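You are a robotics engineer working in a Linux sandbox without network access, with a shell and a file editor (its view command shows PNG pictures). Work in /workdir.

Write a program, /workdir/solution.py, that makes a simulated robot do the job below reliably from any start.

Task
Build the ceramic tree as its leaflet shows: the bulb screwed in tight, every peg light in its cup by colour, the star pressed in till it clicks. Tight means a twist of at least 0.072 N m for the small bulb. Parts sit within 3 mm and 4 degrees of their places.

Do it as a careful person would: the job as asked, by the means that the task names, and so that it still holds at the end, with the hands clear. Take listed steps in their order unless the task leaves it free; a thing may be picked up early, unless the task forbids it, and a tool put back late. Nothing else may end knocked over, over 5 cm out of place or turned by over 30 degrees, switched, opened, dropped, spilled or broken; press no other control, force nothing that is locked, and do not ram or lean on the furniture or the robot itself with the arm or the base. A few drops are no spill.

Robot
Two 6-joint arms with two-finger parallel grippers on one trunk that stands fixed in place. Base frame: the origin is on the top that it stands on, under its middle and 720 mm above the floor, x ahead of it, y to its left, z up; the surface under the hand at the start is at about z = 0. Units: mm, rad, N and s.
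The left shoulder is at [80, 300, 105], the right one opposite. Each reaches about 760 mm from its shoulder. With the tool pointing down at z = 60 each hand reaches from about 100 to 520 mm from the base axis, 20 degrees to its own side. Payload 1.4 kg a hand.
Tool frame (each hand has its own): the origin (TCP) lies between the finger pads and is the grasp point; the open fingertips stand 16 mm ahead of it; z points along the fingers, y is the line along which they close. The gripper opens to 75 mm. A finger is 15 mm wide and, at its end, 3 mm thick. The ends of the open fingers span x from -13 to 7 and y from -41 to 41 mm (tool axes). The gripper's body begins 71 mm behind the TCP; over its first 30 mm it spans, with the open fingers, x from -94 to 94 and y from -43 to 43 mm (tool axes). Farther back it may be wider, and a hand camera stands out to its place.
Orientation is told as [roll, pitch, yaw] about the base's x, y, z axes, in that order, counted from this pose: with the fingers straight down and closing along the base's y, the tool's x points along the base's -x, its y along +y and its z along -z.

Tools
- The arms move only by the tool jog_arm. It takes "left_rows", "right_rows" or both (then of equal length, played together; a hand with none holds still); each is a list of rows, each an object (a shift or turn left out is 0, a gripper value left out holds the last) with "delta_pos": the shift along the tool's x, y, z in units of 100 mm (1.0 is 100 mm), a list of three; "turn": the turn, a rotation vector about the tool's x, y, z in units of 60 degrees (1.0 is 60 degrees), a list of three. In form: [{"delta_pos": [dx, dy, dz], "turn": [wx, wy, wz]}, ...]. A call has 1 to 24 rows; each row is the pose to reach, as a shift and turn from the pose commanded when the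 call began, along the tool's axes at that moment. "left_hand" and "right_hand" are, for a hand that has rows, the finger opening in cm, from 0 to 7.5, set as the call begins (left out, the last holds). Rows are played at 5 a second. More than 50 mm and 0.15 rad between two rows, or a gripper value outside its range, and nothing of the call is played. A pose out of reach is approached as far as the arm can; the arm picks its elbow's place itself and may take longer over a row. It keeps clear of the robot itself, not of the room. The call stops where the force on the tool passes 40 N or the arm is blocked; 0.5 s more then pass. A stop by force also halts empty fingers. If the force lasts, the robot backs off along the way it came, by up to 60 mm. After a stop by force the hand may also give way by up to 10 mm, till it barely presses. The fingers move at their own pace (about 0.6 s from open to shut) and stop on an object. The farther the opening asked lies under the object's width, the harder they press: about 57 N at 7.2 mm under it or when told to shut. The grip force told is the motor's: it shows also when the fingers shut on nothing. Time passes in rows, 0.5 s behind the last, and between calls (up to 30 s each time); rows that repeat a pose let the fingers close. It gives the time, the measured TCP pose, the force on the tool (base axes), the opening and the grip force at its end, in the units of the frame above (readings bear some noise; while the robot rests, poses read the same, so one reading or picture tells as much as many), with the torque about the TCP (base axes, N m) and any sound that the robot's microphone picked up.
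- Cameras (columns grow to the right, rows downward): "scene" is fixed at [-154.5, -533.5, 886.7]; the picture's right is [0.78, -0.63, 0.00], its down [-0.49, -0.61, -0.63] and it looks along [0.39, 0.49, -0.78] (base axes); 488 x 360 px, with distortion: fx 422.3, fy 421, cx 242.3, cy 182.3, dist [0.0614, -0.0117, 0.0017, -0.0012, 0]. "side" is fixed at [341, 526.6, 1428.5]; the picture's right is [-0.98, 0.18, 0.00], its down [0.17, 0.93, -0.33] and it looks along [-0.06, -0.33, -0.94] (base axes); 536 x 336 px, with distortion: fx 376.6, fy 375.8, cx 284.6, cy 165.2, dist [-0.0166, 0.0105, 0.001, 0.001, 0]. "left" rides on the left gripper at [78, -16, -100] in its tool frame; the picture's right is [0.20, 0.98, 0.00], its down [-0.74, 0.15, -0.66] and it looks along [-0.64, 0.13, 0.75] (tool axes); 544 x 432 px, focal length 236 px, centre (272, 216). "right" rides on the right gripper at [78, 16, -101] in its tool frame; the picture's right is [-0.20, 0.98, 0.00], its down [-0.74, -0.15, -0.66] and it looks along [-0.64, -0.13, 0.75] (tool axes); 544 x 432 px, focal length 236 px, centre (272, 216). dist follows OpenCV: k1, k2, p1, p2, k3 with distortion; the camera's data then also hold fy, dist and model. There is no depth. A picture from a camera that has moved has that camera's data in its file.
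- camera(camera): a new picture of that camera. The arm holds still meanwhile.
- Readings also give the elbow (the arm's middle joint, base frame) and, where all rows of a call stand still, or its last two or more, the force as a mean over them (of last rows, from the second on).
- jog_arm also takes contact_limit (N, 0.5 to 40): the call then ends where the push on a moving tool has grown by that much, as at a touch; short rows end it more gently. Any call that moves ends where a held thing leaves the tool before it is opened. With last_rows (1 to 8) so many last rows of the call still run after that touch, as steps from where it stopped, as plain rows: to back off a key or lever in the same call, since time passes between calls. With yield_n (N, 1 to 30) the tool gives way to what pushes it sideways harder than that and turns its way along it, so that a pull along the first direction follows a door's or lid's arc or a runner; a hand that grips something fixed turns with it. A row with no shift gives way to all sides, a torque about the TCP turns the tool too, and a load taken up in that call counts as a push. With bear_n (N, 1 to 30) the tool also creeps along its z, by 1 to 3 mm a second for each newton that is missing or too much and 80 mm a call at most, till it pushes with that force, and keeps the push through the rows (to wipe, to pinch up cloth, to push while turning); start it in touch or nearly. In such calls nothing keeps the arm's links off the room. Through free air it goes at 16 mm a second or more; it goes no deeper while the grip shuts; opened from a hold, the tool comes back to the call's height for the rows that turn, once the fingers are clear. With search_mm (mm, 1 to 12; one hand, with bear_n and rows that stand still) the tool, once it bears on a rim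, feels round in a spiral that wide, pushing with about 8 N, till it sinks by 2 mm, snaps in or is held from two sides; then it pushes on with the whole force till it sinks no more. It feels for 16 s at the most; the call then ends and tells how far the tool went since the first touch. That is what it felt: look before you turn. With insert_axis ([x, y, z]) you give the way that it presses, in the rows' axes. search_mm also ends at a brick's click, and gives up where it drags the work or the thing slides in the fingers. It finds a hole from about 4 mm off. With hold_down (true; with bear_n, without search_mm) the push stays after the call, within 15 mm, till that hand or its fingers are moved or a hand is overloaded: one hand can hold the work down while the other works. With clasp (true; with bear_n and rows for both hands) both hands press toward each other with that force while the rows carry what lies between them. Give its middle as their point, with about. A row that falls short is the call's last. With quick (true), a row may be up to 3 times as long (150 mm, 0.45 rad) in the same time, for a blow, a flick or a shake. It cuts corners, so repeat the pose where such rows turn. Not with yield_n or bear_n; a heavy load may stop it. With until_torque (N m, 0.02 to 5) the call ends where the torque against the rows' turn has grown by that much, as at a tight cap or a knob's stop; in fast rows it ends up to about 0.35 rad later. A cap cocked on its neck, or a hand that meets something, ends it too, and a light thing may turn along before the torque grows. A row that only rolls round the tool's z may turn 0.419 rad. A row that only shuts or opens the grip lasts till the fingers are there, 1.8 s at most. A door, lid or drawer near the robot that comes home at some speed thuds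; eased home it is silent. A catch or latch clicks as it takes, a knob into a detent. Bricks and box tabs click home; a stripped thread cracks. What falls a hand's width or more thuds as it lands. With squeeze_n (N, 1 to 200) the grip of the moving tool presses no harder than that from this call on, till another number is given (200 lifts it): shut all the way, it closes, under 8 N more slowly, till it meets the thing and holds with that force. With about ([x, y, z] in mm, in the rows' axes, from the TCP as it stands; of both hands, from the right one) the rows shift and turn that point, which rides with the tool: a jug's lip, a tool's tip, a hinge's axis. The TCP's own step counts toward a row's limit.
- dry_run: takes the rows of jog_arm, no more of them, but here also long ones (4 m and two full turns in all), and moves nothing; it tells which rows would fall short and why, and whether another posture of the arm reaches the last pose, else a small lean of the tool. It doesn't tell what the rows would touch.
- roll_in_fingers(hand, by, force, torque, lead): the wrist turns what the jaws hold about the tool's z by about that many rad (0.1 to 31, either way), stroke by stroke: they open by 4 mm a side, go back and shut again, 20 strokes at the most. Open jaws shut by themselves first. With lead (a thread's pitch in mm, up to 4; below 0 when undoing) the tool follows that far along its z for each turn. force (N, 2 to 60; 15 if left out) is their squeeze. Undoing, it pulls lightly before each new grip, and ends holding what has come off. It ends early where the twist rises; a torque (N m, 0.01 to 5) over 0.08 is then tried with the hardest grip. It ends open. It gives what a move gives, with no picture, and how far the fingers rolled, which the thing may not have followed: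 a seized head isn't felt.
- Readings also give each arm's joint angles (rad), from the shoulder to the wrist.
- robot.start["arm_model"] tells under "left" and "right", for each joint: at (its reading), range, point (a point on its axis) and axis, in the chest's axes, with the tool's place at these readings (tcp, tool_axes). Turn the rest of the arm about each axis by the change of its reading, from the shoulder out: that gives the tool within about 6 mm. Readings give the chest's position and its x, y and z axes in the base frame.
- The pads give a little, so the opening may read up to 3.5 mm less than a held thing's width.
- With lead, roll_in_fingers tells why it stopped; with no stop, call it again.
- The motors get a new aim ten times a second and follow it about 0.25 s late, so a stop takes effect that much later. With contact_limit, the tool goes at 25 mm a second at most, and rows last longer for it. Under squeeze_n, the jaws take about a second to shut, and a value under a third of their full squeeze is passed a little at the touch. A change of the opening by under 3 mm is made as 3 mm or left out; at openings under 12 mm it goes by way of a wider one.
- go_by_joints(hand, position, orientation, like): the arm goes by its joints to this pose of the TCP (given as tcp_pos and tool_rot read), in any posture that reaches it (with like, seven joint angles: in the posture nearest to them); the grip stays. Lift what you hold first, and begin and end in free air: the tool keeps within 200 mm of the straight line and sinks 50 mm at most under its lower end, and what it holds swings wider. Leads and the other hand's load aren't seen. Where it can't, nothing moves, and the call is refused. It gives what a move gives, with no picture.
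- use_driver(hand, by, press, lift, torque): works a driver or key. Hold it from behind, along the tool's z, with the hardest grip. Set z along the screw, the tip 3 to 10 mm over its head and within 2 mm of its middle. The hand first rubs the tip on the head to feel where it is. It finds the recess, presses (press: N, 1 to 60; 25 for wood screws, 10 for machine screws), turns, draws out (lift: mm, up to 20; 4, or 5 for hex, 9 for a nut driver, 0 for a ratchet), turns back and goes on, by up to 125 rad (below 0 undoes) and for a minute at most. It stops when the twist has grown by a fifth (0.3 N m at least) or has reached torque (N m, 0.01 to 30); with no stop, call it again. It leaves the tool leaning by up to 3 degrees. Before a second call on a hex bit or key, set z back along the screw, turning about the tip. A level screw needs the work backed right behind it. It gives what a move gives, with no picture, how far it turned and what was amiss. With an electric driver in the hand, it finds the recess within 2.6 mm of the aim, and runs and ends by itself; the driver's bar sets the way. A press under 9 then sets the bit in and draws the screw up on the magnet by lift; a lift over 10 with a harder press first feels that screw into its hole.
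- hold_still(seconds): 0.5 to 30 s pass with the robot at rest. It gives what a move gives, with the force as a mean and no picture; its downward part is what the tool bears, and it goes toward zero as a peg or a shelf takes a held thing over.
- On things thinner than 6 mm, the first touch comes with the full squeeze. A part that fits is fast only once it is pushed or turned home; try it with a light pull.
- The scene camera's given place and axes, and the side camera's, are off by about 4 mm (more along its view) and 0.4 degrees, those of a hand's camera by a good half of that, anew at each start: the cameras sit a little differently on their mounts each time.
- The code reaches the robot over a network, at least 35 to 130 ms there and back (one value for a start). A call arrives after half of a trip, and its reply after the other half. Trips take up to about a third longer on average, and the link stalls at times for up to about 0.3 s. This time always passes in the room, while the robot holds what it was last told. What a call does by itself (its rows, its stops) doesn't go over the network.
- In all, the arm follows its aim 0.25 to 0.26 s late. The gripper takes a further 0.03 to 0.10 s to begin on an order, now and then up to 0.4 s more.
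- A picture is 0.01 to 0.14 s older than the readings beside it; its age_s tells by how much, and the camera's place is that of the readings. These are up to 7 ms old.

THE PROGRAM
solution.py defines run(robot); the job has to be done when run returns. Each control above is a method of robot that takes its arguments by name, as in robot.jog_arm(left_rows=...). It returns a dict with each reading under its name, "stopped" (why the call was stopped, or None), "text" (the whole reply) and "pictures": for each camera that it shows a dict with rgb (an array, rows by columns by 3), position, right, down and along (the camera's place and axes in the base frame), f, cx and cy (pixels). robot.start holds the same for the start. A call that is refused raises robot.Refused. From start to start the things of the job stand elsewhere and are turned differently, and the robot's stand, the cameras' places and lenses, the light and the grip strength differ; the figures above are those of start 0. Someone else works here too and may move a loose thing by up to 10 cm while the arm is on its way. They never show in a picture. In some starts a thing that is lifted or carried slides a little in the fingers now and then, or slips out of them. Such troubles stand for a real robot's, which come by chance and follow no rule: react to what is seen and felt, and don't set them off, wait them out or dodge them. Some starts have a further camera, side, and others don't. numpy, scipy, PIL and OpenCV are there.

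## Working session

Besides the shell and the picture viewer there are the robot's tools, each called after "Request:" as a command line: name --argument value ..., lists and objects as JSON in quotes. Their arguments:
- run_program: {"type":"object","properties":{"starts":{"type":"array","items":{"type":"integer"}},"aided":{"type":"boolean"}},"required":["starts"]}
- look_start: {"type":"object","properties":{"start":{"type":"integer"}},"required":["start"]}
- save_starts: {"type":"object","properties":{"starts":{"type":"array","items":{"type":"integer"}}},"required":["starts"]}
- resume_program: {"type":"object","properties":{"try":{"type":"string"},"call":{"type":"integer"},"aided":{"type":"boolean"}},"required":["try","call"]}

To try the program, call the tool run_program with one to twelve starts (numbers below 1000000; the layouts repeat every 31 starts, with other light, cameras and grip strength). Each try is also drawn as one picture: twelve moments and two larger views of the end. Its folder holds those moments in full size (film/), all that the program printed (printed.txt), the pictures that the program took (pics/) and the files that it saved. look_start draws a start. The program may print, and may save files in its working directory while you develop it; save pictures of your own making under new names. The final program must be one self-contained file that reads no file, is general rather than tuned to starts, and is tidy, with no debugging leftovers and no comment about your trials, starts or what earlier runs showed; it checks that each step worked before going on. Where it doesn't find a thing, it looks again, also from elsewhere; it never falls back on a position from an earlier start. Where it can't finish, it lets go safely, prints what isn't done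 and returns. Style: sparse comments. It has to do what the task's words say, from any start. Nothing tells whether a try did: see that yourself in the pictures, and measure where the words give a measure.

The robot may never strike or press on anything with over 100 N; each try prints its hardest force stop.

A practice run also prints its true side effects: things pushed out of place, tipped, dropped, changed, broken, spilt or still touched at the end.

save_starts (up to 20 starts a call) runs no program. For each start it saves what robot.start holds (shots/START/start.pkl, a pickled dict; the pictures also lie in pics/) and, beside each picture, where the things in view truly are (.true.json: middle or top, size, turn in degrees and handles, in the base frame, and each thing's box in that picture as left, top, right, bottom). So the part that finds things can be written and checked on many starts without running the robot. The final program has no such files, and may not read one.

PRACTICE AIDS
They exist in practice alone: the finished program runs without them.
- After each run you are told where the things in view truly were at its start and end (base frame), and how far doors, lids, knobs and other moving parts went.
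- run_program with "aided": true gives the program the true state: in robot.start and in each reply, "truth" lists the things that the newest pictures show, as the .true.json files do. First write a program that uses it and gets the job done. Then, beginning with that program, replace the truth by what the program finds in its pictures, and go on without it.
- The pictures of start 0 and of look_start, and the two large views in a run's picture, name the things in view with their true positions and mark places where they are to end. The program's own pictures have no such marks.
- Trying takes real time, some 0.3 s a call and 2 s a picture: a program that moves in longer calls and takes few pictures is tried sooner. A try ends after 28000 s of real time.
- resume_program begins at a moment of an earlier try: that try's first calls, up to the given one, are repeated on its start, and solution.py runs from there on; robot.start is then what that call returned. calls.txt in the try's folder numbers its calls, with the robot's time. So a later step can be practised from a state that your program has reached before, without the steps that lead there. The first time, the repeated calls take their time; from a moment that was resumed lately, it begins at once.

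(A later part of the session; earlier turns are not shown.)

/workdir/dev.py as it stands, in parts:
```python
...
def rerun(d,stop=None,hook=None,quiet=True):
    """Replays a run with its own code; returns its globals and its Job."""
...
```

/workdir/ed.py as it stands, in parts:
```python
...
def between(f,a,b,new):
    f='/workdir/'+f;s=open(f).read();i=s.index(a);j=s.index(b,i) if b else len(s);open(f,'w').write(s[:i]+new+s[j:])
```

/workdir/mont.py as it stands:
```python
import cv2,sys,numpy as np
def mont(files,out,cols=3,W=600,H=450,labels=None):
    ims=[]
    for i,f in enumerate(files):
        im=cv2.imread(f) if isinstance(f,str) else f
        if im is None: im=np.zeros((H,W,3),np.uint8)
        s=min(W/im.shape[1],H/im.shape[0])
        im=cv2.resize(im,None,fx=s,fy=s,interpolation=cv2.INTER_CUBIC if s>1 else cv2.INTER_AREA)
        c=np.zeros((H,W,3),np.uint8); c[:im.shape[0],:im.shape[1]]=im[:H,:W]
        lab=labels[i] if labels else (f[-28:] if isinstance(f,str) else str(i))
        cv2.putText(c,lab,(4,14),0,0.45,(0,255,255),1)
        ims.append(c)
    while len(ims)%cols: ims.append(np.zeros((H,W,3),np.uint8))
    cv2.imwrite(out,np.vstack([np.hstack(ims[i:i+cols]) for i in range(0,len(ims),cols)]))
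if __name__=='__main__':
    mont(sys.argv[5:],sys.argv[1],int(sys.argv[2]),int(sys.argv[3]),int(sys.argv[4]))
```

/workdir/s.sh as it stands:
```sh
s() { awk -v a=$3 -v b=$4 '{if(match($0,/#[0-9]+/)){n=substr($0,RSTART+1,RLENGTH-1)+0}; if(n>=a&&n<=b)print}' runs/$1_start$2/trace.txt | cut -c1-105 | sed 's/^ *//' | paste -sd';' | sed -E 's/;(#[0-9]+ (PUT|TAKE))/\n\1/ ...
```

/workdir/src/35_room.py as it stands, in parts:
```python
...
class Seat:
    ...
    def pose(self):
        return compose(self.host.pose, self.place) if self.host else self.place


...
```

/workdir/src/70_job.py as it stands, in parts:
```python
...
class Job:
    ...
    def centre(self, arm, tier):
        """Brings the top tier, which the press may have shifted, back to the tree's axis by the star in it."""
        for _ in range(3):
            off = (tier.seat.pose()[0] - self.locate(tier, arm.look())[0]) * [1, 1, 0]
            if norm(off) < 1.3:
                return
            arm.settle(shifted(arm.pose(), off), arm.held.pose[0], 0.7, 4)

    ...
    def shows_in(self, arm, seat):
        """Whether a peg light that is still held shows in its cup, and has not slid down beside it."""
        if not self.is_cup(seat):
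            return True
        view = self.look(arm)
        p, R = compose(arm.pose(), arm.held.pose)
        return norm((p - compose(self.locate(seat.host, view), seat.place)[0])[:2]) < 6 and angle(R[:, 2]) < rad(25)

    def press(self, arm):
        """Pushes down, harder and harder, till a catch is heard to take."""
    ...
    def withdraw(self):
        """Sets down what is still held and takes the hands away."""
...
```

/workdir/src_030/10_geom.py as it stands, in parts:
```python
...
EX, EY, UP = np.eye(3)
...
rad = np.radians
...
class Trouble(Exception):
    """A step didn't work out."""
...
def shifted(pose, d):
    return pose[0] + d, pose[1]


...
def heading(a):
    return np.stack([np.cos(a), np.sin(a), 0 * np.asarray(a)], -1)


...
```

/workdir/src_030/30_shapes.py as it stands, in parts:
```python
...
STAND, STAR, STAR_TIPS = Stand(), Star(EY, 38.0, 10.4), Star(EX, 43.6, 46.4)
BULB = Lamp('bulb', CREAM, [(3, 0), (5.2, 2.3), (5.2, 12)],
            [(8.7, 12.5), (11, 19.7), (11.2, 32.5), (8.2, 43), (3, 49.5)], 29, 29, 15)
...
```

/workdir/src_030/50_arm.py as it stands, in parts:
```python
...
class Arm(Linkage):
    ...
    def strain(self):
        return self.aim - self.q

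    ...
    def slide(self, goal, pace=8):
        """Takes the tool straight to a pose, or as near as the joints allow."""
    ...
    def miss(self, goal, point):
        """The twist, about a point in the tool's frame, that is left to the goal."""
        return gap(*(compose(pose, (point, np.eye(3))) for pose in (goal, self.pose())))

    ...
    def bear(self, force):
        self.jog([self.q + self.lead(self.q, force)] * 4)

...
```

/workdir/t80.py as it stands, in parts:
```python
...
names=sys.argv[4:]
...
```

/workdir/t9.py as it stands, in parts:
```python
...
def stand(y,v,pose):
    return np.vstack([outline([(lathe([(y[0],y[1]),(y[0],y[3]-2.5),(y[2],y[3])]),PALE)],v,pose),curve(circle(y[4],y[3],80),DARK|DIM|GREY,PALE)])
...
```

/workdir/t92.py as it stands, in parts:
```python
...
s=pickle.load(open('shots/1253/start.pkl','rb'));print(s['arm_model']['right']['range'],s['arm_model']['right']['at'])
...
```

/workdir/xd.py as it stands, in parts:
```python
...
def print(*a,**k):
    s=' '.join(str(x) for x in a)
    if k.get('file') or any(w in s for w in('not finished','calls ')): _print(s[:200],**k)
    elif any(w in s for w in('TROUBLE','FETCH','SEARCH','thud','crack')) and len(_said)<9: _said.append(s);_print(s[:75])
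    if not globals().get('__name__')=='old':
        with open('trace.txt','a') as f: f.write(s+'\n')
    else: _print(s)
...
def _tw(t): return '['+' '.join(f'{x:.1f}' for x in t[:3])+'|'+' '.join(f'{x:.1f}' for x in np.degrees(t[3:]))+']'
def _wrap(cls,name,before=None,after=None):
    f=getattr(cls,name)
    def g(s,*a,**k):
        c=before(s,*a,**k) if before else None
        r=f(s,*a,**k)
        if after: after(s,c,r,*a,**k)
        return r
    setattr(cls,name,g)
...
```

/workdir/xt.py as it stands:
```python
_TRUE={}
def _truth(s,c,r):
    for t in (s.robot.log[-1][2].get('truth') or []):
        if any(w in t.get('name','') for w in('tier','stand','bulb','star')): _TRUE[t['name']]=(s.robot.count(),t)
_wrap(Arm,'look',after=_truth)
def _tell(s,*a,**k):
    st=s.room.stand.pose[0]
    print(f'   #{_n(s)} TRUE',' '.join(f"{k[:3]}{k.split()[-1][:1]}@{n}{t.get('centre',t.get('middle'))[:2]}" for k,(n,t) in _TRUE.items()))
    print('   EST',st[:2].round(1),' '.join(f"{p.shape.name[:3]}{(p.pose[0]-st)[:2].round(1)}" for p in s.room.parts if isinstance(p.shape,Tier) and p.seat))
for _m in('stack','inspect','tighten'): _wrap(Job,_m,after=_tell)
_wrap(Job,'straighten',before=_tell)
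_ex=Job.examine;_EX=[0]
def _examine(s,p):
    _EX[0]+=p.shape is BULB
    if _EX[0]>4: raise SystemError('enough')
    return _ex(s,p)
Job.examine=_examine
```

```bash
cd /workdir && . ./s.sh; s 036 41 60 200 | cut -c1-1500; export OMP_NUM_THREADS=1 OPENBLAS_NUM_THREADS=1; sed -n 60,100p dev.py; cat t80.py; ls runs/036_start41/pics | tr '\n' ' '
```

```text
#61 LAYDOWN;#66 TROUBLE the right arm stopped: stopped in row 2 (right hand): the held thing left the tool; the comma
#67 PUT right [221. -40.  11.] relay;#69 held [-0.6 -0.3 -0.5|-0.0 0.1 0.3] [  4 108];#71 held [-1.1 -0.7 -0.9|-0.1 0.2 0.2] [  8 109];#74 down [0.1 1.4 -1.2|-0.5 -0.3 0.4];#77 EXAMINE bulb(246,-42,12 T90);found ['bulb(247,-43,10 T92)']
#82 TAKE left bulb(247,-43,10 T92) az 80 tilt 67.5;#101 held [-0.9 -0.8 0.4|0.0 1.2 -0.0] [55 72];width 20.7
#101 PUT left [300. 187.  51.] built;#105 held [0.4 0.0 0.0|-0.1 -0.1 -0.2] [58 69];host [0.2 -0.7 -0.0|0.1 -0.0 -0.0] [39 66] -0.1;#114 held [0.1 0.0 -0.2|-0.2 -0.3 -0.4] [60 74];host [-0.1 -1.2 -0.5|0.0 0.0 -0.0] [28 76] -0.1;dip0 [ 1.   1.8 -3.6] [2.1 0.6 1.3];dip2.5 [1.8 0.6 1.1];dip4.5 [1.8 0.8 1. ];up;dip0 [ 0.   1.8 -4.2] [0.7 0.4 3. ];IN [0. 0. 3.];bear 5 [289.1 176.5  87.1] [2.3, 0.0, 3.3];bear 0 [289.6 175.9  87. ] [1.3, 1.6, -0.1];#138 down [0.9 0.3 -5.2|-0.9 -0.2 0.2];host [-0.4 -0.8 -0.9|-0.1 0.1 0.0] [120 134] -0.1;#141 TROUBLE the bulb does not sit right [0.6 0.2 7.1|-0.8 2.1 -0.0] 0.01;#141 SEARCH bulb;#142 EXAMINE bulb(450,190,21 T89);found ['bulb(450,190,20 T86)']
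#148 TAKE left bulb(450,190,20 T86) az 90 tilt 67.5;#160 held [-0.1 -0.8 -0.2|-0.1 -0.6 -0.3] [55 76];width 21.0
#160 PUT left [300. 187.  51.] built;#166 held [0.3 -0.1 0.0|-0.0 0.6 -0.2] [41 63];host [0.0 0.0 0.0|0.0 0.0 0.0] [22 64] -0.1;#170 held [0.1 0.0 -0.1|0.0 0.8 -0.1] [45 67];host [0.0 0.0 0.0|0.0 0.0 0.0] [ 8 54] -0.1;dip0 [-0.1  0.4 -0.9] [0.7 1.  1.6];dip2.5 [0.6 1.8 1.5];dip4.5 [0.2 2.3 1.7];up;dip0 [-0.7 -1.  -3.1] [0.5 0.3 2.6];dip2.5 [0.3 1.  3.1];IN [0.  0.  2.3];bear 5 [298.2 195.1  85.5] [1.3, 1.8, 4.2];bear 0 [297.9 194.8  85.2] [-0.3, -1.0, -0.3];#193 down [0.2 0.3 -2.2|-0.0 -0.6 1.5];host [-0.9 0.2 -0.2|0.0 -0.0 0.0] [ 80 134] -0.1;#196 check [-0.0 -0.1 -0.0|1.0 -0.1 0.2] 0.81;host [-0.4 0.4 -0.3|-0.1 -0.0 0.0] [147 193] -0.1
        for h,a in arms.items():
            if n=='go_by_joints' and k['hand']==h: a.aim=inverse(a.base,(np.array(k['position']),Rotation.from_euler('xyz',k['orientation']).as_matrix()@DOWNWARD))
            elif n=='jog_arm' and h+'_rows' in k:
                r=k[h+'_rows'][-1];a.aim=inverse(a.base,compose(forward(a.base,a.aim),(np.array(r['delta_pos'])*100,rot(np.array(r['turn'])*rad(60)))))
            elif k.get('hand')!=h: continue
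            a.note(o)
    return list(arms.values()),V
def calibrated(d,n=22):
    arms,V=logviews(d);B=[rough_board(WORK_BOARD,V[:n],1),rough_board(PARTS_BOARD,V[:n],-1)];C=Calibration(arms,B);C.learn(V[:n],(50,30,14,6,3,2))
    return arms,V,C
NAMES={'large tree tier':LARGE,'medium tree tier':MEDIUM,'small tree tier':SMALL,'small bulb':BULB,'red peg light':RED_PEG,'blue peg light':BLUE_PEG,'yellow peg light':YELLOW_PEG,'orange peg light':ORANGE_PEG}
def truths(n):
    T={}
    for f in glob.glob(f'/workdir/shots/{n}/pics/*.true.json'):
        for o in json.load(open(f))['things']: T[o['name'],tuple(o['centre'])]=o
    return list(T.values())
def nominal(wx=355,wy=245,pb=(375,-340,0)):
    R=Replay('/workdir/runs/012_start3');arms=[Arm(R,h) for h in('left','right')]
    for a in arms: a.q=mirrored(PARKED,a)
    return arms,Room(arms,[Thing(WORK_BOARD,standing([wx,wy,0])),Thing(PARTS_BOARD,standing([pb[0],pb[1],0],pb[2]))])
def showc(c): return ''.join('.' if not np.isfinite(x) else str(int(x)) if x<10 else '#' for x in c)
NAMES['yellow star']=STAR
def describe(p):
    c=p.point(p.shape.height/2);a=p.pose[1][:,2];t=np.degrees(angle(a))
    return f"{p.shape.name[:3]}{p.shape.name.split()[-1][:1]}({c[0]:.0f},{c[1]:.0f},{c[2]:.1f}"+(' S' if p.seat else f" T{t:.0f} y{np.degrees(np.arctan2(a[1],a[0]) if t>30 else yaw_of(p.pose[1])):.0f}")+')'
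def compare(room,n):
    T=[o for o in truths(n) if o['name'] in NAMES];D=[]
    for o in T:
        P=[p for p in room.parts if p.shape is NAMES[o['name']]]
        if not P: print('  MISSING',o['name'],o['centre']);continue
        p=min(P,key=lambda p:norm(p.point(p.shape.height/2)-o['centre']));D.append((o,p,p.point(p.shape.height/2)-o['centre']))
    A=np.array([[[1,0,-o['centre'][1]],[0,1,o['centre'][0]]] for o,_,_ in D],float);d=np.array([x[2][:2] for x in D]);ok=norm(d-np.median(d,0),axis=1)<12
    x=np.linalg.lstsq(A[ok].reshape(-1,3),d[ok].ravel(),rcond=None)[0];worst=0
    for (o,p,e),a in zip(D,A):
        e=e-np.r_[a@x,0];t=np.degrees(angle(p.pose[1][:,2]))-o['tilt']
        y=np.degrees(wrap(yaw_of(p.pose[1])-x[2]-rad(o['yaw']),2*np.pi/p.shape.turns)) if isinstance(p.shape,Tier) else 0
        if norm(e)>(2.5 if p.shape is not STAR else 4) or abs(t)>7 or abs(y)>2: print('  OFF',o['name'],o['centre'],o['tilt'],e.round(1),round(t),round(y,1))
        else: worst=max(worst,norm(e))
    print('start',n,'found',len(room.parts),'of 18; frame',(x*[1,1,1e3]).round(1),'worst',round(worst,1))

def rerun(d,stop=None,hook=None,quiet=True):
import sys, glob, json, numpy as np, cv2
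# crops of given pictures round a base-frame point
run=sys.argv[1]; P=np.array([float(x) for x in sys.argv[2].split(',')]); half=float(sys.argv[3])
names=sys.argv[4:]
out=[]
for n in names:
    f=glob.glob(f'runs/{run}/pics/{n}_*.png')[0]
    d=json.load(open(f[:-4]+'.json')); im=cv2.imread(f)
    v=P-np.array(d['position']); z=v@d['along']; u=d['cx']+d['f']*(v@d['right'])/z; w=d['cy']+d['f']*(v@d['down'])/z
    r=max(30,half*d['f']/z)
    M=np.array([[210/r,0,210-u*210/r],[0,210/r,210-w*210/r]])
    c=cv2.warpAffine(im,M,(420,420),flags=cv2.INTER_CUBIC)
    cv2.putText(c,n,(5,20),0,0.6,(255,255,255),2)
    out.append(c)
while len(out)%3: out.append(np.zeros_like(out[0]))
cv2.imwrite('v/a.png',np.vstack([np.hstack(out[i:i+3]) for i in range(0,len(out),3)]))
000_left.json 000_left.png 000_right.json 000_right.png 000_scene.json 000_scene.png 000_side.json 000_side.png 005_left.json 005_left.png 007_left.json 007_left.png 010_left.json 010_left.png 012_left.json 012_left.png 015_left.json 015_left.png 017_left.json 017_left.png 020_left.json 020_left.png 022_left.json 022_left.png 025_left.json 025_left.png 027_left.json 027_left.png 030_left.json 030_left.png 038_right.json 038_right.png 040_right.json 040_right.png 043_right.json 043_right.png 045_right.json 045_right.png 048_right.json 048_right.png 050_right.json 050_right.png 053_right.json 053_right.png 055_right.json 055_right.png 058_right.json 058_right.png 060_right.json 060_right.png 063_right.json 063_right.png 070_right.json 070_right.png 087_right.json 087_right.png 090_right.json 090_right.png 097_right.json 097_right.png 099_right.json 099_right.png 103_right.json 103_right.png 109_left.json 109_left.png 125_left.json 125_left.png 130_left.json 130_left.png 139_left.json 139_left.png 169_left.json 169_left.png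 170_left.json 170_left.png 174_left.json 174_left.png 177_left.json 177_left.png 182_left.json 182_left.png 191_left.json 191_left.png 197_left.json 197_left.png 202_left.json 202_left.png 230_left.json 230_left.png 234_left.json 234_left.png 250_left.json 250_left.png 263_left.json 263_left.png 276_left.json 276_left.png 289_left.json 289_left.png 306_left.json 306_left.png 323_left.json 323_left.png 337_left.json 337_left.png 351_left.json 351_left.png 356_left.json 356_left.png 370_left.json 370_left.png 372_left.json 372_left.png 380_left.json 380_left.png 389_left.json 389_left.png 395_left.json 395_left.png 402_left.json 402_left.png 404_left.json 404_left.png 407_left.json 407_left.png 424_left.json 424_left.png 
```

```bash
cd /workdir && export OMP_NUM_THREADS=1 OPENBLAS_NUM_THREADS=1; sed -n 100,125p dev.py; cat > t104.py <<'E'
from dev import *
d=sys.argv[1];lo,hi=int(sys.argv[2]),int(sys.argv[3])
def hook(G):
    JJ=[];i0=G['Job'].__init__
    def init(s,r): i0(s,r);JJ.append(s)
    G['Job'].__init__=init
    f=G['Arm'].jog
    def jog(a,aims,**k):
        q0=a.q;f(a,aims,**k)
        if a.held and lo<=a.robot.i<=hi:
            p,R=G['compose'](a.pose(),a.held.pose);st=JJ[0].room.stand.pose[0]
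            fr=sys._getframe(1);names=[]
            while fr and len(names)<3: names.append(fr.f_code.co_name);fr=fr.f_back
            print(a.robot.i,'/'.join(n for n in names if n!='g'),(p-st).round(1),'dq',((a.q-q0)*1e3).round(0),'strain',(a.strain()*1e3).round(0),a.reply[a.side+'_wrist_force'],file=sys.stderr)
    G['Arm'].jog=jog
rerun('runs/'+d,hi+1,hook)
E
python t104.py 036_start41 112 138 2>&1 | cut -c1-190; python t80.py 036_start41 295,187,65 45 130 139 169 191 197 230
```

```text
def rerun(d,stop=None,hook=None,quiet=True):
    """Replays a run with its own code; returns its globals and its Job."""
    import io,contextlib
    G={'__name__':'old'};exec(open(d+'/solution.py').read(),G);R=Replay(d,stop);J=[];f=G['Job'].__init__
    def init(s,r): f(s,r);J.append(s)
    G['Job'].__init__=init;G['_n']=lambda j:j.robot.i
    if hook: hook(G)
    try:
        with contextlib.redirect_stdout(io.StringIO() if quiet else sys.stdout): G['_run'](R)
    except End as e: print(e)
    return G,J[0]
def heldview(l):
    a=Linkage(l['base'],l['mount']);a.errors=l['errors'];a.grey=l['grey'];a.width=l['opening'];a.sign=1 if l['side']=='left' else -1
    return View(dict(rgb=l['rgb'],f=l['f']),a,l['state']),[s for s in PARTS if s.name==l['name']][0]
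112 pulse/settle/put [-1.4 -2.4 53.3] dq [-0. -2.  2. -3. -1.  3.] strain [ 9.  1. -4.  2. -7. -3.] [0.1, 1.7, -0.3]
113 pulse/settle/put [-1.4 -2.3 53.3] dq [ 0.  2. -2.  3.  1. -3.] strain [ 9. -3.  0. -4. -8.  3.] [0.5, 0.3, -0.6]
115 glide/settle/probe [-4.4  3.3 54.7] dq [ -1.  20.  -1.  44.  -1. -46.] strain [ 8. -2. -0. -8. -1.  5.] [1.3, 1.4, -1.3]
116 pulse/settle/probe [-5.2  3.  52.4] dq [ 0. -2. -0. -9. 11.  3.] strain [  8.   1.  -1.  -0. -11.  -0.] [0.6, 1.5, -0.7]
117 pulse/settle/probe [-5.   3.6 53.2] dq [ 2. -1.  1.  3. -2.  3.] strain [ 7.  1. -3. -2. -8. -1.] [-0.7, 0.8, -1.3]
118 pulse/settle/probe [-5.1  3.4 53.1] dq [-1.  1. -1.  1.  0. -2.] strain [ 8. -2. -1. -5. -8.  2.] [1.5, -0.4, -0.7]
119 pulse/settle/probe [-5.1  3.4 53.2] dq [ 0. -0. -0.  0. -0. -0.] strain [ 8. -1. -1. -4. -8.  1.] [0.5, 0.5, -0.4]
120 pulse/settle/probe [-4.9  3.6 53.1] dq [ 1.  1. -1.  1.  0. -1.] strain [ 7. -2. -1. -5. -8.  3.] [0.8, 1.8, 0.7]
121 pulse/settle/probe [-4.8  3.4 53.1] dq [-0. -2.  2. -3. -1.  2.] strain [ 7.  1. -4. -0. -7. -1.] [0.0, 2.2, -0.3]
122 glide/dip [-5.9  4.7 48.2] dq [-3. 33. -2.  7.  1. -7.] strain [ 4.  4.  0. -8. -3.  7.] [0.4, 1.8, 1.8]
123 glide/dip [-5.6  4.7 48.4] dq [ -3.  14.   0.  10. -10.  -0.] strain [  4.   3.  -2. -11.   8.   1.] [0.6, 1.3, 1.3]
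124 glide/dip [-5.6  4.5 48.5] dq [-4. 13. -1. 11. -8.  2.] strain [  4.   3.  -0. -13.   7.  -1.] [1.0, 2.0, 0.3]
125 glide/dip [-5.8  2.  52.6] dq [ -5. -27.   0.  -2.  -0.   1.] strain [ 6. -3. -2.  0. -2. -0.] [1.2, 0.7, -1.0]
126 glide/settle/probe [-1.1 -5.3 52.1] dq [  9. -42.   3. -72.   2.  52.] strain [10. -1. -4.  2. -4. -1.] [-0.2, -1.6, -1.2]
127 pulse/settle/probe [ 0.1 -3.2 52.3] dq [ 9.  0. -1.  1.  0.  0.] strain [ 4. -1. -1.  1. -2.  0.] [1.0, 0.9, -0.7]
128 pulse/settle/probe [-0.1 -2.7 52.9] dq [-0. -0.  1.  4. -1. -1.] strain [ 4. -1. -2. -2. -1.  0.] [0.1, 1.5, -0.7]
129 pulse/settle/probe [-0.2 -2.8 52.9] dq [-1.  0. -0.  1.  0. -1.] strain [ 4. -1. -1. -4. -2.  1.] [1.0, 0.7, 0.3]
130 pulse/settle/probe [-0.1 -3.  52.8] dq [ 0.  1. -1. -0. -0. -1.] strain [ 4. -2. -1. -3. -2.  1.] [0.5, 0.5, 0.1]
131 pulse/settle/probe [-0.1 -3.  52.8] dq [-0.  0. -0.  0.  0.  0.] strain [ 4. -1. -2. -2. -2. -0.] [0.3, -0.1, -0.3]
132 pulse/settle/probe [-0.1 -3.  52.8] dq [ 0. -0.  0. -0. -0. -0.] strain [ 4. -1. -2. -1. -2.  1.] [0.5, 0.6, -0.7]
133 glide/dip [-0.7 -1.6 45.5] dq [-1. 39.  0. -1.  0.  3.] strain [ 2.  0. -2. -0. -2. -3.] [1.2, 1.4, -0.8]
134 glide/settle/lower [-0.9 -1.4 45.5] dq [  0.   1.   0.  -1.  -1. -13.] strain [  6.  -2.  -2. -15.   2.  -6.] [1.1, -0.9, -0.9]
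135 pulse/settle/lower [-1.2 -1.4 45.5] dq [ -0.   0.  -2.   2.   1. -13.] strain [  6.  -1.   0. -18.  -0.   4.] [0.3, -0.6, 0.6]
136 glide/settle/lower [-1.  -1.3 45.4] dq [ 1.  1. -1.  1.  0.  2.] strain [  6.  -2.  -0. -18.   0.   1.] [0.2, -0.3, 1.0]
137 bear/lower [-1.4 -0.8 45.8] dq [-1.  3. -0.  3.  6. -6.] strain [  2.   8.   3. -55.  59.   7.] [2.3, 0.0, 3.3]
138 bear/lower [-1.  -1.5 45.7] dq [ 0. -5.  1. -4. -7.  7.] strain [ 0.  4. -3.  2.  5. -7.] [1.3, 1.6, -0.1]
end of log
```

View /workdir/v/a.png

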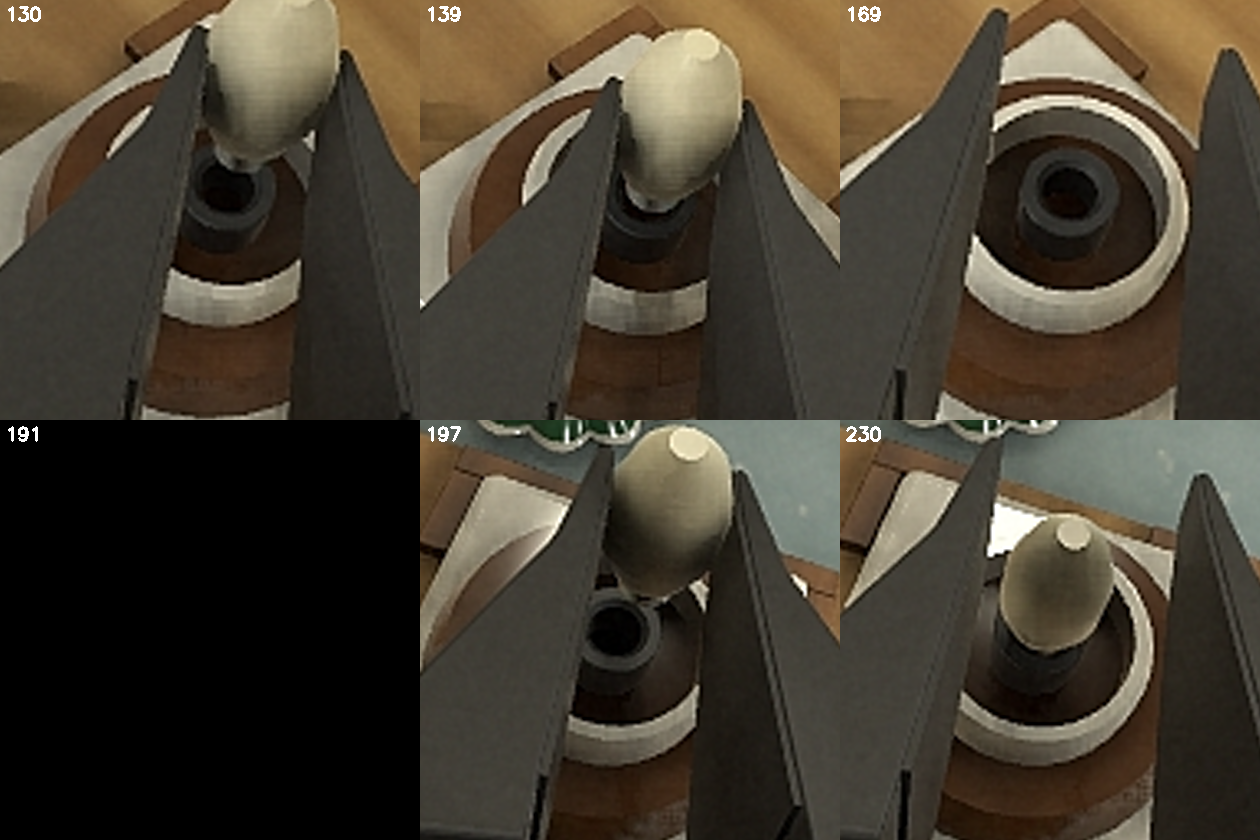

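```bash
cd /workdir && python - <<'E'
from ed import *
between('src/70_job.py',"        crowning = shape is STAR and seat in self.room.built\n","    def centre(",'''        crowning = shape is STAR and seat in self.room.built
        if crowning:
            home = self.press(arm)
        elif shape is BULB and seat in self.room.built:
            home = self.engage(arm, goal)
        else:
            home = arm.miss(goal, foot)[2] > -4.5 and self.shows_in(arm, seat)
        if not home:
            arm.slide(shifted(goal, (seat.depth + 14) * UP))
            raise Trouble(f'the {shape.name} did not go home')
        if crowning:
            with contextlib.suppress(Trouble):
                self.centre(arm, seat.host)

    def engage(self, arm, goal):
        """Presses the bulb onto its thread, nudging it about if it sticks in the socket's mouth."""
        def home():
            return arm.miss(goal, arm.held.pose[0])[2] > -1.7

        arm.bear(5)
        arm.bear(0)
        for way in heading(rad([0, 180, 90, 270])):
            if not home():
                arm.slide(shifted(goal, 2.5 * way - 2 * UP), 2)
                arm.bear(0)
        return home()

''')
E
cat > xu.py <<'E'
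def _stop(s,*a):
    s.withdraw();print('calls stop');raise SystemExit
Job.make_room=lambda s:(_ for _ in ()).throw(Trouble('enough'))
_wrap(Job,'engage',after=lambda s,c,r,arm,goal:print('   ENGAGE',r,_tw(arm.miss(goal,arm.held.pose[0]))))
E
./mk.sh xd.py xk.py xt.py xu.py tail.py
```

```text
2202 solution.py
```

Request:
run_program --starts '[41,72,103,1269,31,47,3,9]' --aided true

```text
start 41: the program ran to its end; ended at 417 s after 187 calls; force stops 0; side effects: none; picture: runs/037_start41/film.png
truly, at the start (base frame, mm): large tree tier middle [424.0, 386.0, 43.0], turned 84.0 degrees; yellow peg light middle [272.0, -294.0, 29.0], turned -90.0 degrees; yellow peg light middle [187.0, -401.0, 6.0], turned 90.0 degrees; medium tree tier middle [407.0, -189.0, 41.0], turned -78.0 degrees; blue peg light middle [296.0, -267.0, 27.0], turned -15.0 degrees; small tree tier middle [347.0, 61.0, 33.0], turned -102.0 degrees; orange peg light middle [235.0, -349.0, 27.0], turned 77.0 degrees; small bulb middle [319.0, -335.0, 21.0], turned 24.0 degrees; yellow star middle [432.0, -329.0, 43.0], turned -90.0 degrees; tree parts board middle [372.0, -259.0, 13.0], turned -90.0 degrees; tree work board middle [355.0, 345.0, 11.0], turned -90.0 degrees; tree stand middle [295.0, 187.0, 33.0], turned -90.0 degrees; tree leaflet middle [640.0, 110.0, 133.0], turned -90.0 degrees
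truly, at the end (base frame, mm): large tree tier middle [424.0, 386.0, 43.0], turned 84.0 degrees; yellow peg light middle [272.0, -294.0, 29.0], turned -90.0 degrees; yellow peg light middle [187.0, -401.0, 6.0], turned 90.0 degrees; medium tree tier middle [407.0, -189.0, 41.0], turned -78.0 degrees; blue peg light middle [188.0, 310.0, 17.0], turned 66.0 degrees; blue peg light middle [296.0, -267.0, 27.0], turned -15.0 degrees; small tree tier middle [347.0, 61.0, 33.0], turned -102.0 degrees; orange peg light middle [235.0, -349.0, 27.0], turned 77.0 degrees; small bulb middle [295.0, 187.0, 68.0], turned -167.0 degrees; yellow star middle [432.0, -329.0, 43.0], turned -90.0 degrees; tree work board middle [355.0, 345.0, 11.0], turned -90.0 degrees; tree parts board middle [372.0, -259.0, 13.0], turned -90.0 degrees; tree stand middle [295.0, 187.0, 33.0], turned -91.0 degrees
#52 FETCH bulb(323,-336,21 T93)
The tree is not finished: enough. Not in place: star, large tier, red peg light, yellow peg light, medium tier, blue peg light, small tier, orange peg light.
calls 187 pics 39 cpu 54

start 72: the program ran to its end; ended at 423 s after 186 calls; force stops 0; side effects: none; picture: runs/037_start72/film.png
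truly, at the start (base frame, mm): large tree tier middle [424.0, 386.0, 43.0], turned 84.0 degrees; red peg light middle [310.0, 519.0, 27.0], turned -113.0 degrees; yellow peg light middle [294.0, -174.0, 27.0], turned 179.0 degrees; yellow peg light middle [272.0, -294.0, 29.0], turned -90.0 degrees; red peg light middle [275.0, 262.0, 27.0], turned 136.0 degrees; yellow peg light middle [187.0, -401.0, 6.0], turned 90.0 degrees; medium tree tier middle [407.0, -189.0, 41.0], turned -78.0 degrees; blue peg light middle [270.0, 475.0, 29.0], turned -90.0 degrees; blue peg light middle [293.0, -123.0, 27.0], turned -29.0 degrees; blue peg light middle [188.0, 310.0, 17.0], turned 66.0 degrees; blue peg light middle [296.0, -267.0, 27.0], turned -15.0 degrees; small tree tier middle [347.0, 61.0, 33.0], turned -102.0 degrees; orange peg light middle [270.0, 435.0, 29.0], turned -90.0 degrees; orange peg light middle [272.0, -214.0, 29.0], turned -90.0 degrees; orange peg light middle [235.0, -349.0, 27.0], turned 77.0 degrees; small bulb middle [319.0, -335.0, 21.0], turned 24.0 degrees
truly, at the end (base frame, mm): large tree tier middle [387.0, 437.0, 43.0], turned 82.0 degrees; red peg light middle [310.0, 519.0, 27.0], turned -113.0 degrees; red peg light middle [275.0, 262.0, 27.0], turned 136.0 degrees; yellow peg light middle [187.0, -401.0, 6.0], turned 90.0 degrees; medium tree tier middle [407.0, -189.0, 41.0], turned -78.0 degrees; blue peg light middle [270.0, 475.0, 29.0], turned -90.0 degrees; blue peg light middle [188.0, 310.0, 17.0], turned 66.0 degrees; small tree tier middle [347.0, 61.0, 33.0], turned -102.0 degrees; orange peg light middle [270.0, 435.0, 29.0], turned -90.0 degrees; orange peg light middle [235.0, -349.0, 27.0], turned 77.0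 degrees; small bulb middle [295.0, 186.0, 68.0], turned -165.0 degrees; yellow star middle [432.0, -329.0, 43.0], turned -90.0 degrees; tree work board middle [355.0, 345.0, 11.0], turned -90.0 degrees; tree parts board middle [372.0, -259.0, 13.0], turned -90.0 degrees; tree stand middle [295.0, 186.0, 33.0], turned -90.0 degrees
#52 FETCH bulb(324,-335,21 T92)
The tree is not finished: enough. Not in place: star, large tier, red peg light, yellow peg light, medium tier, blue peg light, small tier, orange peg light.
calls 186 pics 39 cpu 57

start 103: the program ran to its end; ended at 499 s after 251 calls; force stops 0; side effects: none; picture: runs/037_start103/film.png
truly, at the start (base frame, mm): large tree tier middle [424.0, 386.0, 43.0], turned 84.0 degrees; red peg light middle [310.0, 519.0, 27.0], turned -113.0 degrees; yellow peg light middle [294.0, -174.0, 27.0], turned 179.0 degrees; red peg light middle [270.0, 395.0, 29.0], turned -90.0 degrees; yellow peg light middle [272.0, -294.0, 29.0], turned -90.0 degrees; red peg light middle [275.0, 262.0, 27.0], turned 136.0 degrees; yellow peg light middle [187.0, -401.0, 6.0], turned 90.0 degrees; medium tree tier middle [407.0, -189.0, 41.0], turned -78.0 degrees; blue peg light middle [270.0, 475.0, 29.0], turned -90.0 degrees; blue peg light middle [188.0, 310.0, 17.0], turned 66.0 degrees; blue peg light middle [296.0, -267.0, 27.0], turned -15.0 degrees; small tree tier middle [347.0, 61.0, 33.0], turned -102.0 degrees; orange peg light middle [270.0, 435.0, 29.0], turned -90.0 degrees; orange peg light middle [272.0, -214.0, 29.0], turned -90.0 degrees; orange peg light middle [235.0, -349.0, 27.0], turned 77.0 degrees; small bulb middle [319.0, -335.0, 21.0], turned 24.0 degrees
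truly, at the end (base frame, mm): large tree tier middle [409.0, 456.0, 43.0], turned 89.0 degrees; red peg light middle [310.0, 519.0, 27.0], turned -113.0 degrees; yellow peg light middle [294.0, -174.0, 27.0], turned 179.0 degrees; red peg light middle [270.0, 395.0, 29.0], turned -90.0 degrees; yellow peg light middle [272.0, -294.0, 29.0], turned -90.0 degrees; red peg light middle [275.0, 262.0, 27.0], turned 136.0 degrees; yellow peg light middle [187.0, -401.0, 6.0], turned 90.0 degrees; medium tree tier middle [407.0, -189.0, 41.0], turned -78.0 degrees; blue peg light middle [270.0, 475.0, 29.0], turned -90.0 degrees; blue peg light middle [293.0, -123.0, 27.0], turned -29.0 degrees; blue peg light middle [188.0, 310.0, 17.0], turned 66.0 degrees; blue peg light middle [296.0, -267.0, 27.0], turned -15.0 degrees; small tree tier middle [347.0, 61.0, 33.0], turned -102.0 degrees; orange peg light middle [270.0, 435.0, 29.0], turned -90.0 degrees; orange peg light middle [272.0, -214.0, 29.0], turned -90.0 degrees; orange peg light middle [235.0, -349.0, 27.0], turned 77.0 degrees
#52 FETCH bulb(323,-336,21 T93)
#65 TROUBLE the right arm stopped: stopped in row 11 (right hand): the held
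#65 SEARCH bulb
The tree is not finished: enough. Not in place: star, large tier, red peg light, yellow peg light, medium tier, blue peg light, small tier, orange peg light.
calls 251 pics 41 cpu 58

start 1269: the program ran to its end; ended at 435 s after 201 calls; force stops 0; side effects: none; picture: runs/037_start1269/film.png
truly, at the start (base frame, mm): large tree tier middle [456.0, 396.0, 43.0], turned 47.0 degrees; red peg light middle [219.0, 505.0, 6.0], turned -158.0 degrees; yellow peg light middle [252.0, -245.0, 27.0], turned 145.0 degrees; yellow peg light middle [294.0, -364.0, 27.0], turned -32.0 degrees; red peg light middle [231.0, 229.0, 27.0], turned -10.0 degrees; yellow peg light middle [364.0, -499.0, 17.0], turned -64.0 degrees; medium tree tier middle [388.0, -232.0, 41.0], turned -22.0 degrees; blue peg light middle [290.0, 378.0, 27.0], turned -85.0 degrees; blue peg light middle [275.0, -335.0, 29.0], turned -90.0 degrees; small tree tier middle [425.0, 66.0, 43.0], turned 148.0 degrees; orange peg light middle [308.0, 328.0, 16.0], turned 93.0 degrees; orange peg light middle [275.0, -295.0, 29.0], turned -90.0 degrees; orange peg light middle [315.0, -402.0, 27.0], turned 146.0 degrees; small bulb middle [402.0, -435.0, 21.0], turned 55.0 degrees; yellow star middle [435.0, -410.0, 43.0], turned -90.0 degrees; tree work board middle [355.0, 245.0, 11.0], turned -90.0 degrees
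truly, at the end (base frame, mm): large tree tier middle [456.0, 396.0, 43.0], turned 47.0 degrees; red peg light middle [219.0, 505.0, 6.0], turned -158.0 degrees; yellow peg light middle [252.0, -245.0, 27.0], turned 145.0 degrees; red peg light middle [270.0, 295.0, 29.0], turned -90.0 degrees; yellow peg light middle [294.0, -364.0, 27.0], turned -32.0 degrees; red peg light middle [231.0, 229.0, 27.0], turned -10.0 degrees; yellow peg light middle [364.0, -499.0, 17.0], turned -64.0 degrees; medium tree tier middle [388.0, -232.0, 41.0], turned -22.0 degrees; blue peg light middle [262.0, -196.0, 27.0], turned 133.0 degrees; blue peg light middle [270.0, 255.0, 29.0], turned -90.0 degrees; blue peg light middle [275.0, -335.0, 29.0], turned -90.0 degrees; small tree tier middle [425.0, 66.0, 43.0], turned 148.0 degrees; orange peg light middle [308.0, 328.0, 16.0], turned 93.0 degrees; orange peg light middle [275.0, -295.0, 29.0], turned -90.0 degrees; orange peg light middle [315.0, -402.0, 27.0], turned 146.0 degrees; small bulb middle [295.0, 87.0, 68.0], turned 144.0 degrees
#52 FETCH bulb(398,-438,21 T96)
The tree is not finished: enough. Not in place: star, large tier, red peg light, yellow peg light, medium tier, blue peg light, small tier, orange peg light.
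calls 201 pics 39 cpu 54

start 31: the program ran to its end; ended at 422 s after 191 calls; force stops 0; side effects: none; picture: runs/037_start31/film.png
truly, at the start (base frame, mm): large tree tier middle [409.0, 387.0, 43.0], turned -96.0 degrees; red peg light middle [240.0, 503.0, 6.0], turned 170.0 degrees; yellow peg light middle [321.0, -270.0, 27.0], turned -5.0 degrees; red peg light middle [270.0, 295.0, 29.0], turned -90.0 degrees; yellow peg light middle [275.0, -375.0, 29.0], turned -90.0 degrees; red peg light middle [308.0, 171.0, 27.0], turned 123.0 degrees; yellow peg light middle [332.0, -480.0, 27.0], turned 79.0 degrees; medium tree tier middle [431.0, -263.0, 41.0], turned 169.0 degrees; blue peg light middle [216.0, 258.0, 27.0], turned 78.0 degrees; blue peg light middle [275.0, -335.0, 29.0], turned -90.0 degrees; small tree tier middle [464.0, 106.0, 43.0], turned 131.0 degrees; orange peg light middle [270.0, 335.0, 29.0], turned -90.0 degrees; orange peg light middle [314.0, -320.0, 27.0], turned -72.0 degrees; orange peg light middle [275.0, -415.0, 29.0], turned -90.0 degrees; small bulb middle [393.0, -416.0, 21.0], turned 31.0 degrees; yellow star middle [435.0, -410.0, 43.0], turned -90.0 degrees
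truly, at the end (base frame, mm): large tree tier middle [409.0, 387.0, 43.0], turned -96.0 degrees; red peg light middle [240.0, 503.0, 6.0], turned 170.0 degrees; yellow peg light middle [321.0, -270.0, 27.0], turned -5.0 degrees; red peg light middle [270.0, 295.0, 29.0], turned -90.0 degrees; yellow peg light middle [275.0, -375.0, 29.0], turned -90.0 degrees; red peg light middle [308.0, 171.0, 27.0], turned 123.0 degrees; yellow peg light middle [332.0, -480.0, 27.0], turned 79.0 degrees; medium tree tier middle [431.0, -263.0, 41.0], turned 169.0 degrees; blue peg light middle [270.0, 375.0, 29.0], turned -90.0 degrees; blue peg light middle [216.0, 258.0, 27.0], turned 78.0 degrees; blue peg light middle [275.0, -335.0, 29.0], turned -90.0 degrees; small tree tier middle [464.0, 106.0, 43.0], turned 131.0 degrees; orange peg light middle [270.0, 335.0, 29.0], turned -90.0 degrees; orange peg light middle [314.0, -320.0, 27.0], turned -72.0 degrees; orange peg light middle [275.0, -415.0, 29.0], turned -90.0 degrees; small bulb middle [295.0, 88.0, 68.0], turned 153.0 degrees
#52 FETCH bulb(391,-416,22 T95)
The tree is not finished: enough. Not in place: star, large tier, red peg light, yellow peg light, medium tier, blue peg light, small tier, orange peg light.
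calls 191 pics 39 cpu 53

start 47: the program ran to its end; ended at 434 s after 197 calls; force stops 0; side effects: none; picture: runs/037_start47/film.png
truly, at the start (base frame, mm): large tree tier middle [419.0, 391.0, 43.0], turned -84.0 degrees; red peg light middle [169.0, 481.0, 17.0], turned -137.0 degrees; medium tree tier middle [368.0, -238.0, 41.0], turned 133.0 degrees; blue peg light middle [125.0, 238.0, 6.0], turned 101.0 degrees; small tree tier middle [376.0, 162.0, 43.0], turned -124.0 degrees; small bulb middle [336.0, -381.0, 21.0], turned 141.0 degrees; yellow star middle [383.0, -401.0, 43.0], turned -89.0 degrees; tree parts board middle [321.0, -332.0, 13.0], turned -89.0 degrees; tree work board middle [305.0, 245.0, 11.0], turned -90.0 degrees; tree stand middle [245.0, 87.0, 33.0], turned -90.0 degrees; tree leaflet middle [590.0, 10.0, 133.0], turned -90.0 degrees
truly, at the end (base frame, mm): large tree tier middle [419.0, 391.0, 43.0], turned -84.0 degrees; red peg light middle [169.0, 481.0, 17.0], turned -137.0 degrees; red peg light middle [220.0, 295.0, 29.0], turned -90.0 degrees; red peg light middle [216.0, 180.0, 27.0], turned 83.0 degrees; medium tree tier middle [368.0, -238.0, 41.0], turned 133.0 degrees; blue peg light middle [220.0, 375.0, 29.0], turned -90.0 degrees; blue peg light middle [125.0, 238.0, 6.0], turned 101.0 degrees; small tree tier middle [376.0, 162.0, 43.0], turned -124.0 degrees; orange peg light middle [253.0, -411.0, 27.0], turned -19.0 degrees; small bulb middle [245.0, 87.0, 68.0], turned -79.0 degrees; yellow star middle [383.0, -401.0, 43.0], turned -89.0 degrees; tree parts board middle [321.0, -332.0, 13.0], turned -89.0 degrees; tree work board middle [305.0, 245.0, 11.0], turned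 -90.0 degrees; tree stand middle [245.0, 87.0, 33.0], turned -91.0 degrees
The tree is not finished: enough. Not in place: star, large tier, red peg light, yellow peg light, medium tier, blue peg light, small tier, orange peg light.
calls 197 pics 43 cpu 50

start 3: the program ran to its end; ended at 391 s after 173 calls; force stops 0; side effects: none; picture: runs/037_start3/film.png
truly, at the start (base frame, mm): large tree tier middle [462.0, 399.0, 43.0], turned 36.0 degrees; red peg light middle [228.0, 506.0, 6.0], turned 28.0 degrees; yellow peg light middle [272.0, -246.0, 29.0], turned -89.0 degrees; red peg light middle [270.0, 295.0, 29.0], turned -90.0 degrees; yellow peg light middle [304.0, -388.0, 27.0], turned -65.0 degrees; red peg light middle [192.0, 166.0, 17.0], turned 159.0 degrees; yellow peg light middle [241.0, -475.0, 27.0], turned -106.0 degrees; medium tree tier middle [399.0, -239.0, 41.0], turned -105.0 degrees; blue peg light middle [270.0, 375.0, 29.0], turned -90.0 degrees; blue peg light middle [270.0, 255.0, 29.0], turned -90.0 degrees; blue peg light middle [273.0, -326.0, 29.0], turned -89.0 degrees; small tree tier middle [439.0, -1.0, 40.0], turned 98.0 degrees; orange peg light middle [270.0, 335.0, 29.0], turned -90.0 degrees; orange peg light middle [273.0, -286.0, 29.0], turned -89.0 degrees; orange peg light middle [304.0, -420.0, 27.0], turned -171.0 degrees; small bulb middle [383.0, -364.0, 21.0], turned -13.0 degrees
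truly, at the end (base frame, mm): large tree tier middle [462.0, 399.0, 43.0], turned 36.0 degrees; red peg light middle [228.0, 506.0, 6.0], turned 28.0 degrees; yellow peg light middle [272.0, -246.0, 29.0], turned -89.0 degrees; red peg light middle [270.0, 295.0, 29.0], turned -90.0 degrees; yellow peg light middle [304.0, -388.0, 27.0], turned -65.0 degrees; red peg light middle [192.0, 166.0, 17.0], turned 159.0 degrees; yellow peg light middle [241.0, -475.0, 27.0], turned -106.0 degrees; medium tree tier middle [399.0, -239.0, 41.0], turned -105.0 degrees; blue peg light middle [270.0, 375.0, 29.0], turned -90.0 degrees; blue peg light middle [270.0, 255.0, 29.0], turned -90.0 degrees; blue peg light middle [273.0, -326.0, 29.0], turned -89.0 degrees; small tree tier middle [439.0, -1.0, 40.0], turned 98.0 degrees; orange peg light middle [270.0, 335.0, 29.0], turned -90.0 degrees; orange peg light middle [273.0, -286.0, 29.0], turned -89.0 degrees; orange peg light middle [304.0, -420.0, 27.0], turned -171.0 degrees; small bulb middle [294.0, 88.0, 68.0], turned 145.0 degrees
The tree is not finished: enough. Not in place: star, large tier, red peg light, yellow peg light, medium tier, blue peg light, small tier, orange peg light.
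calls 173 pics 36 cpu 38

start 9: the program ran to its end; ended at 440 s after 200 calls; force stops 0; side effects: none; picture: runs/037_start9/film.png
truly, at the start (base frame, mm): large tree tier middle [458.0, 349.0, 43.0], turned 87.0 degrees; red peg light middle [270.0, 415.0, 29.0], turned -90.0 degrees; yellow peg light middle [204.0, -240.0, 6.0], turned 79.0 degrees; red peg light middle [270.0, 295.0, 29.0], turned -90.0 degrees; yellow peg light middle [275.0, -375.0, 29.0], turned -90.0 degrees; red peg light middle [188.0, 140.0, 17.0], turned -147.0 degrees; yellow peg light middle [298.0, -550.0, 6.0], turned -11.0 degrees; medium tree tier middle [410.0, -270.0, 41.0], turned -78.0 degrees; blue peg light middle [270.0, 375.0, 29.0], turned -90.0 degrees; blue peg light middle [300.0, -199.0, 27.0], turned -145.0 degrees; blue peg light middle [159.0, 194.0, 6.0], turned 15.0 degrees; blue peg light middle [275.0, -335.0, 29.0], turned -90.0 degrees; small tree tier middle [438.0, 104.0, 43.0], turned -142.0 degrees; orange peg light middle [270.0, 335.0, 29.0], turned -90.0 degrees; orange peg light middle [304.0, -296.0, 27.0], turned -66.0 degrees; orange peg light middle [315.0, -410.0, 27.0], turned -149.0 degrees
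truly, at the end (base frame, mm): large tree tier middle [458.0, 349.0, 43.0], turned 87.0 degrees; red peg light middle [270.0, 415.0, 29.0], turned -90.0 degrees; yellow peg light middle [204.0, -240.0, 6.0], turned 79.0 degrees; red peg light middle [270.0, 295.0, 29.0], turned -90.0 degrees; yellow peg light middle [275.0, -375.0, 29.0], turned -90.0 degrees; red peg light middle [188.0, 140.0, 17.0], turned -147.0 degrees; yellow peg light middle [298.0, -550.0, 6.0], turned -11.0 degrees; medium tree tier middle [410.0, -270.0, 41.0], turned -78.0 degrees; blue peg light middle [270.0, 375.0, 29.0], turned -90.0 degrees; blue peg light middle [300.0, -199.0, 27.0], turned -146.0 degrees; blue peg light middle [159.0, 194.0, 6.0], turned 15.0 degrees; blue peg light middle [275.0, -335.0, 29.0], turned -90.0 degrees; small tree tier middle [438.0, 104.0, 43.0], turned -142.0 degrees; orange peg light middle [270.0, 335.0, 29.0], turned -90.0 degrees; orange peg light middle [304.0, -296.0, 27.0], turned -66.0 degrees; orange peg light middle [315.0, -410.0, 27.0], turned -149.0 degrees
The tree is not finished: enough. Not in place: star, large tier, red peg light, yellow peg light, medium tier, blue peg light, small tier, orange peg light.
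calls 200 pics 42 cpu 43
```

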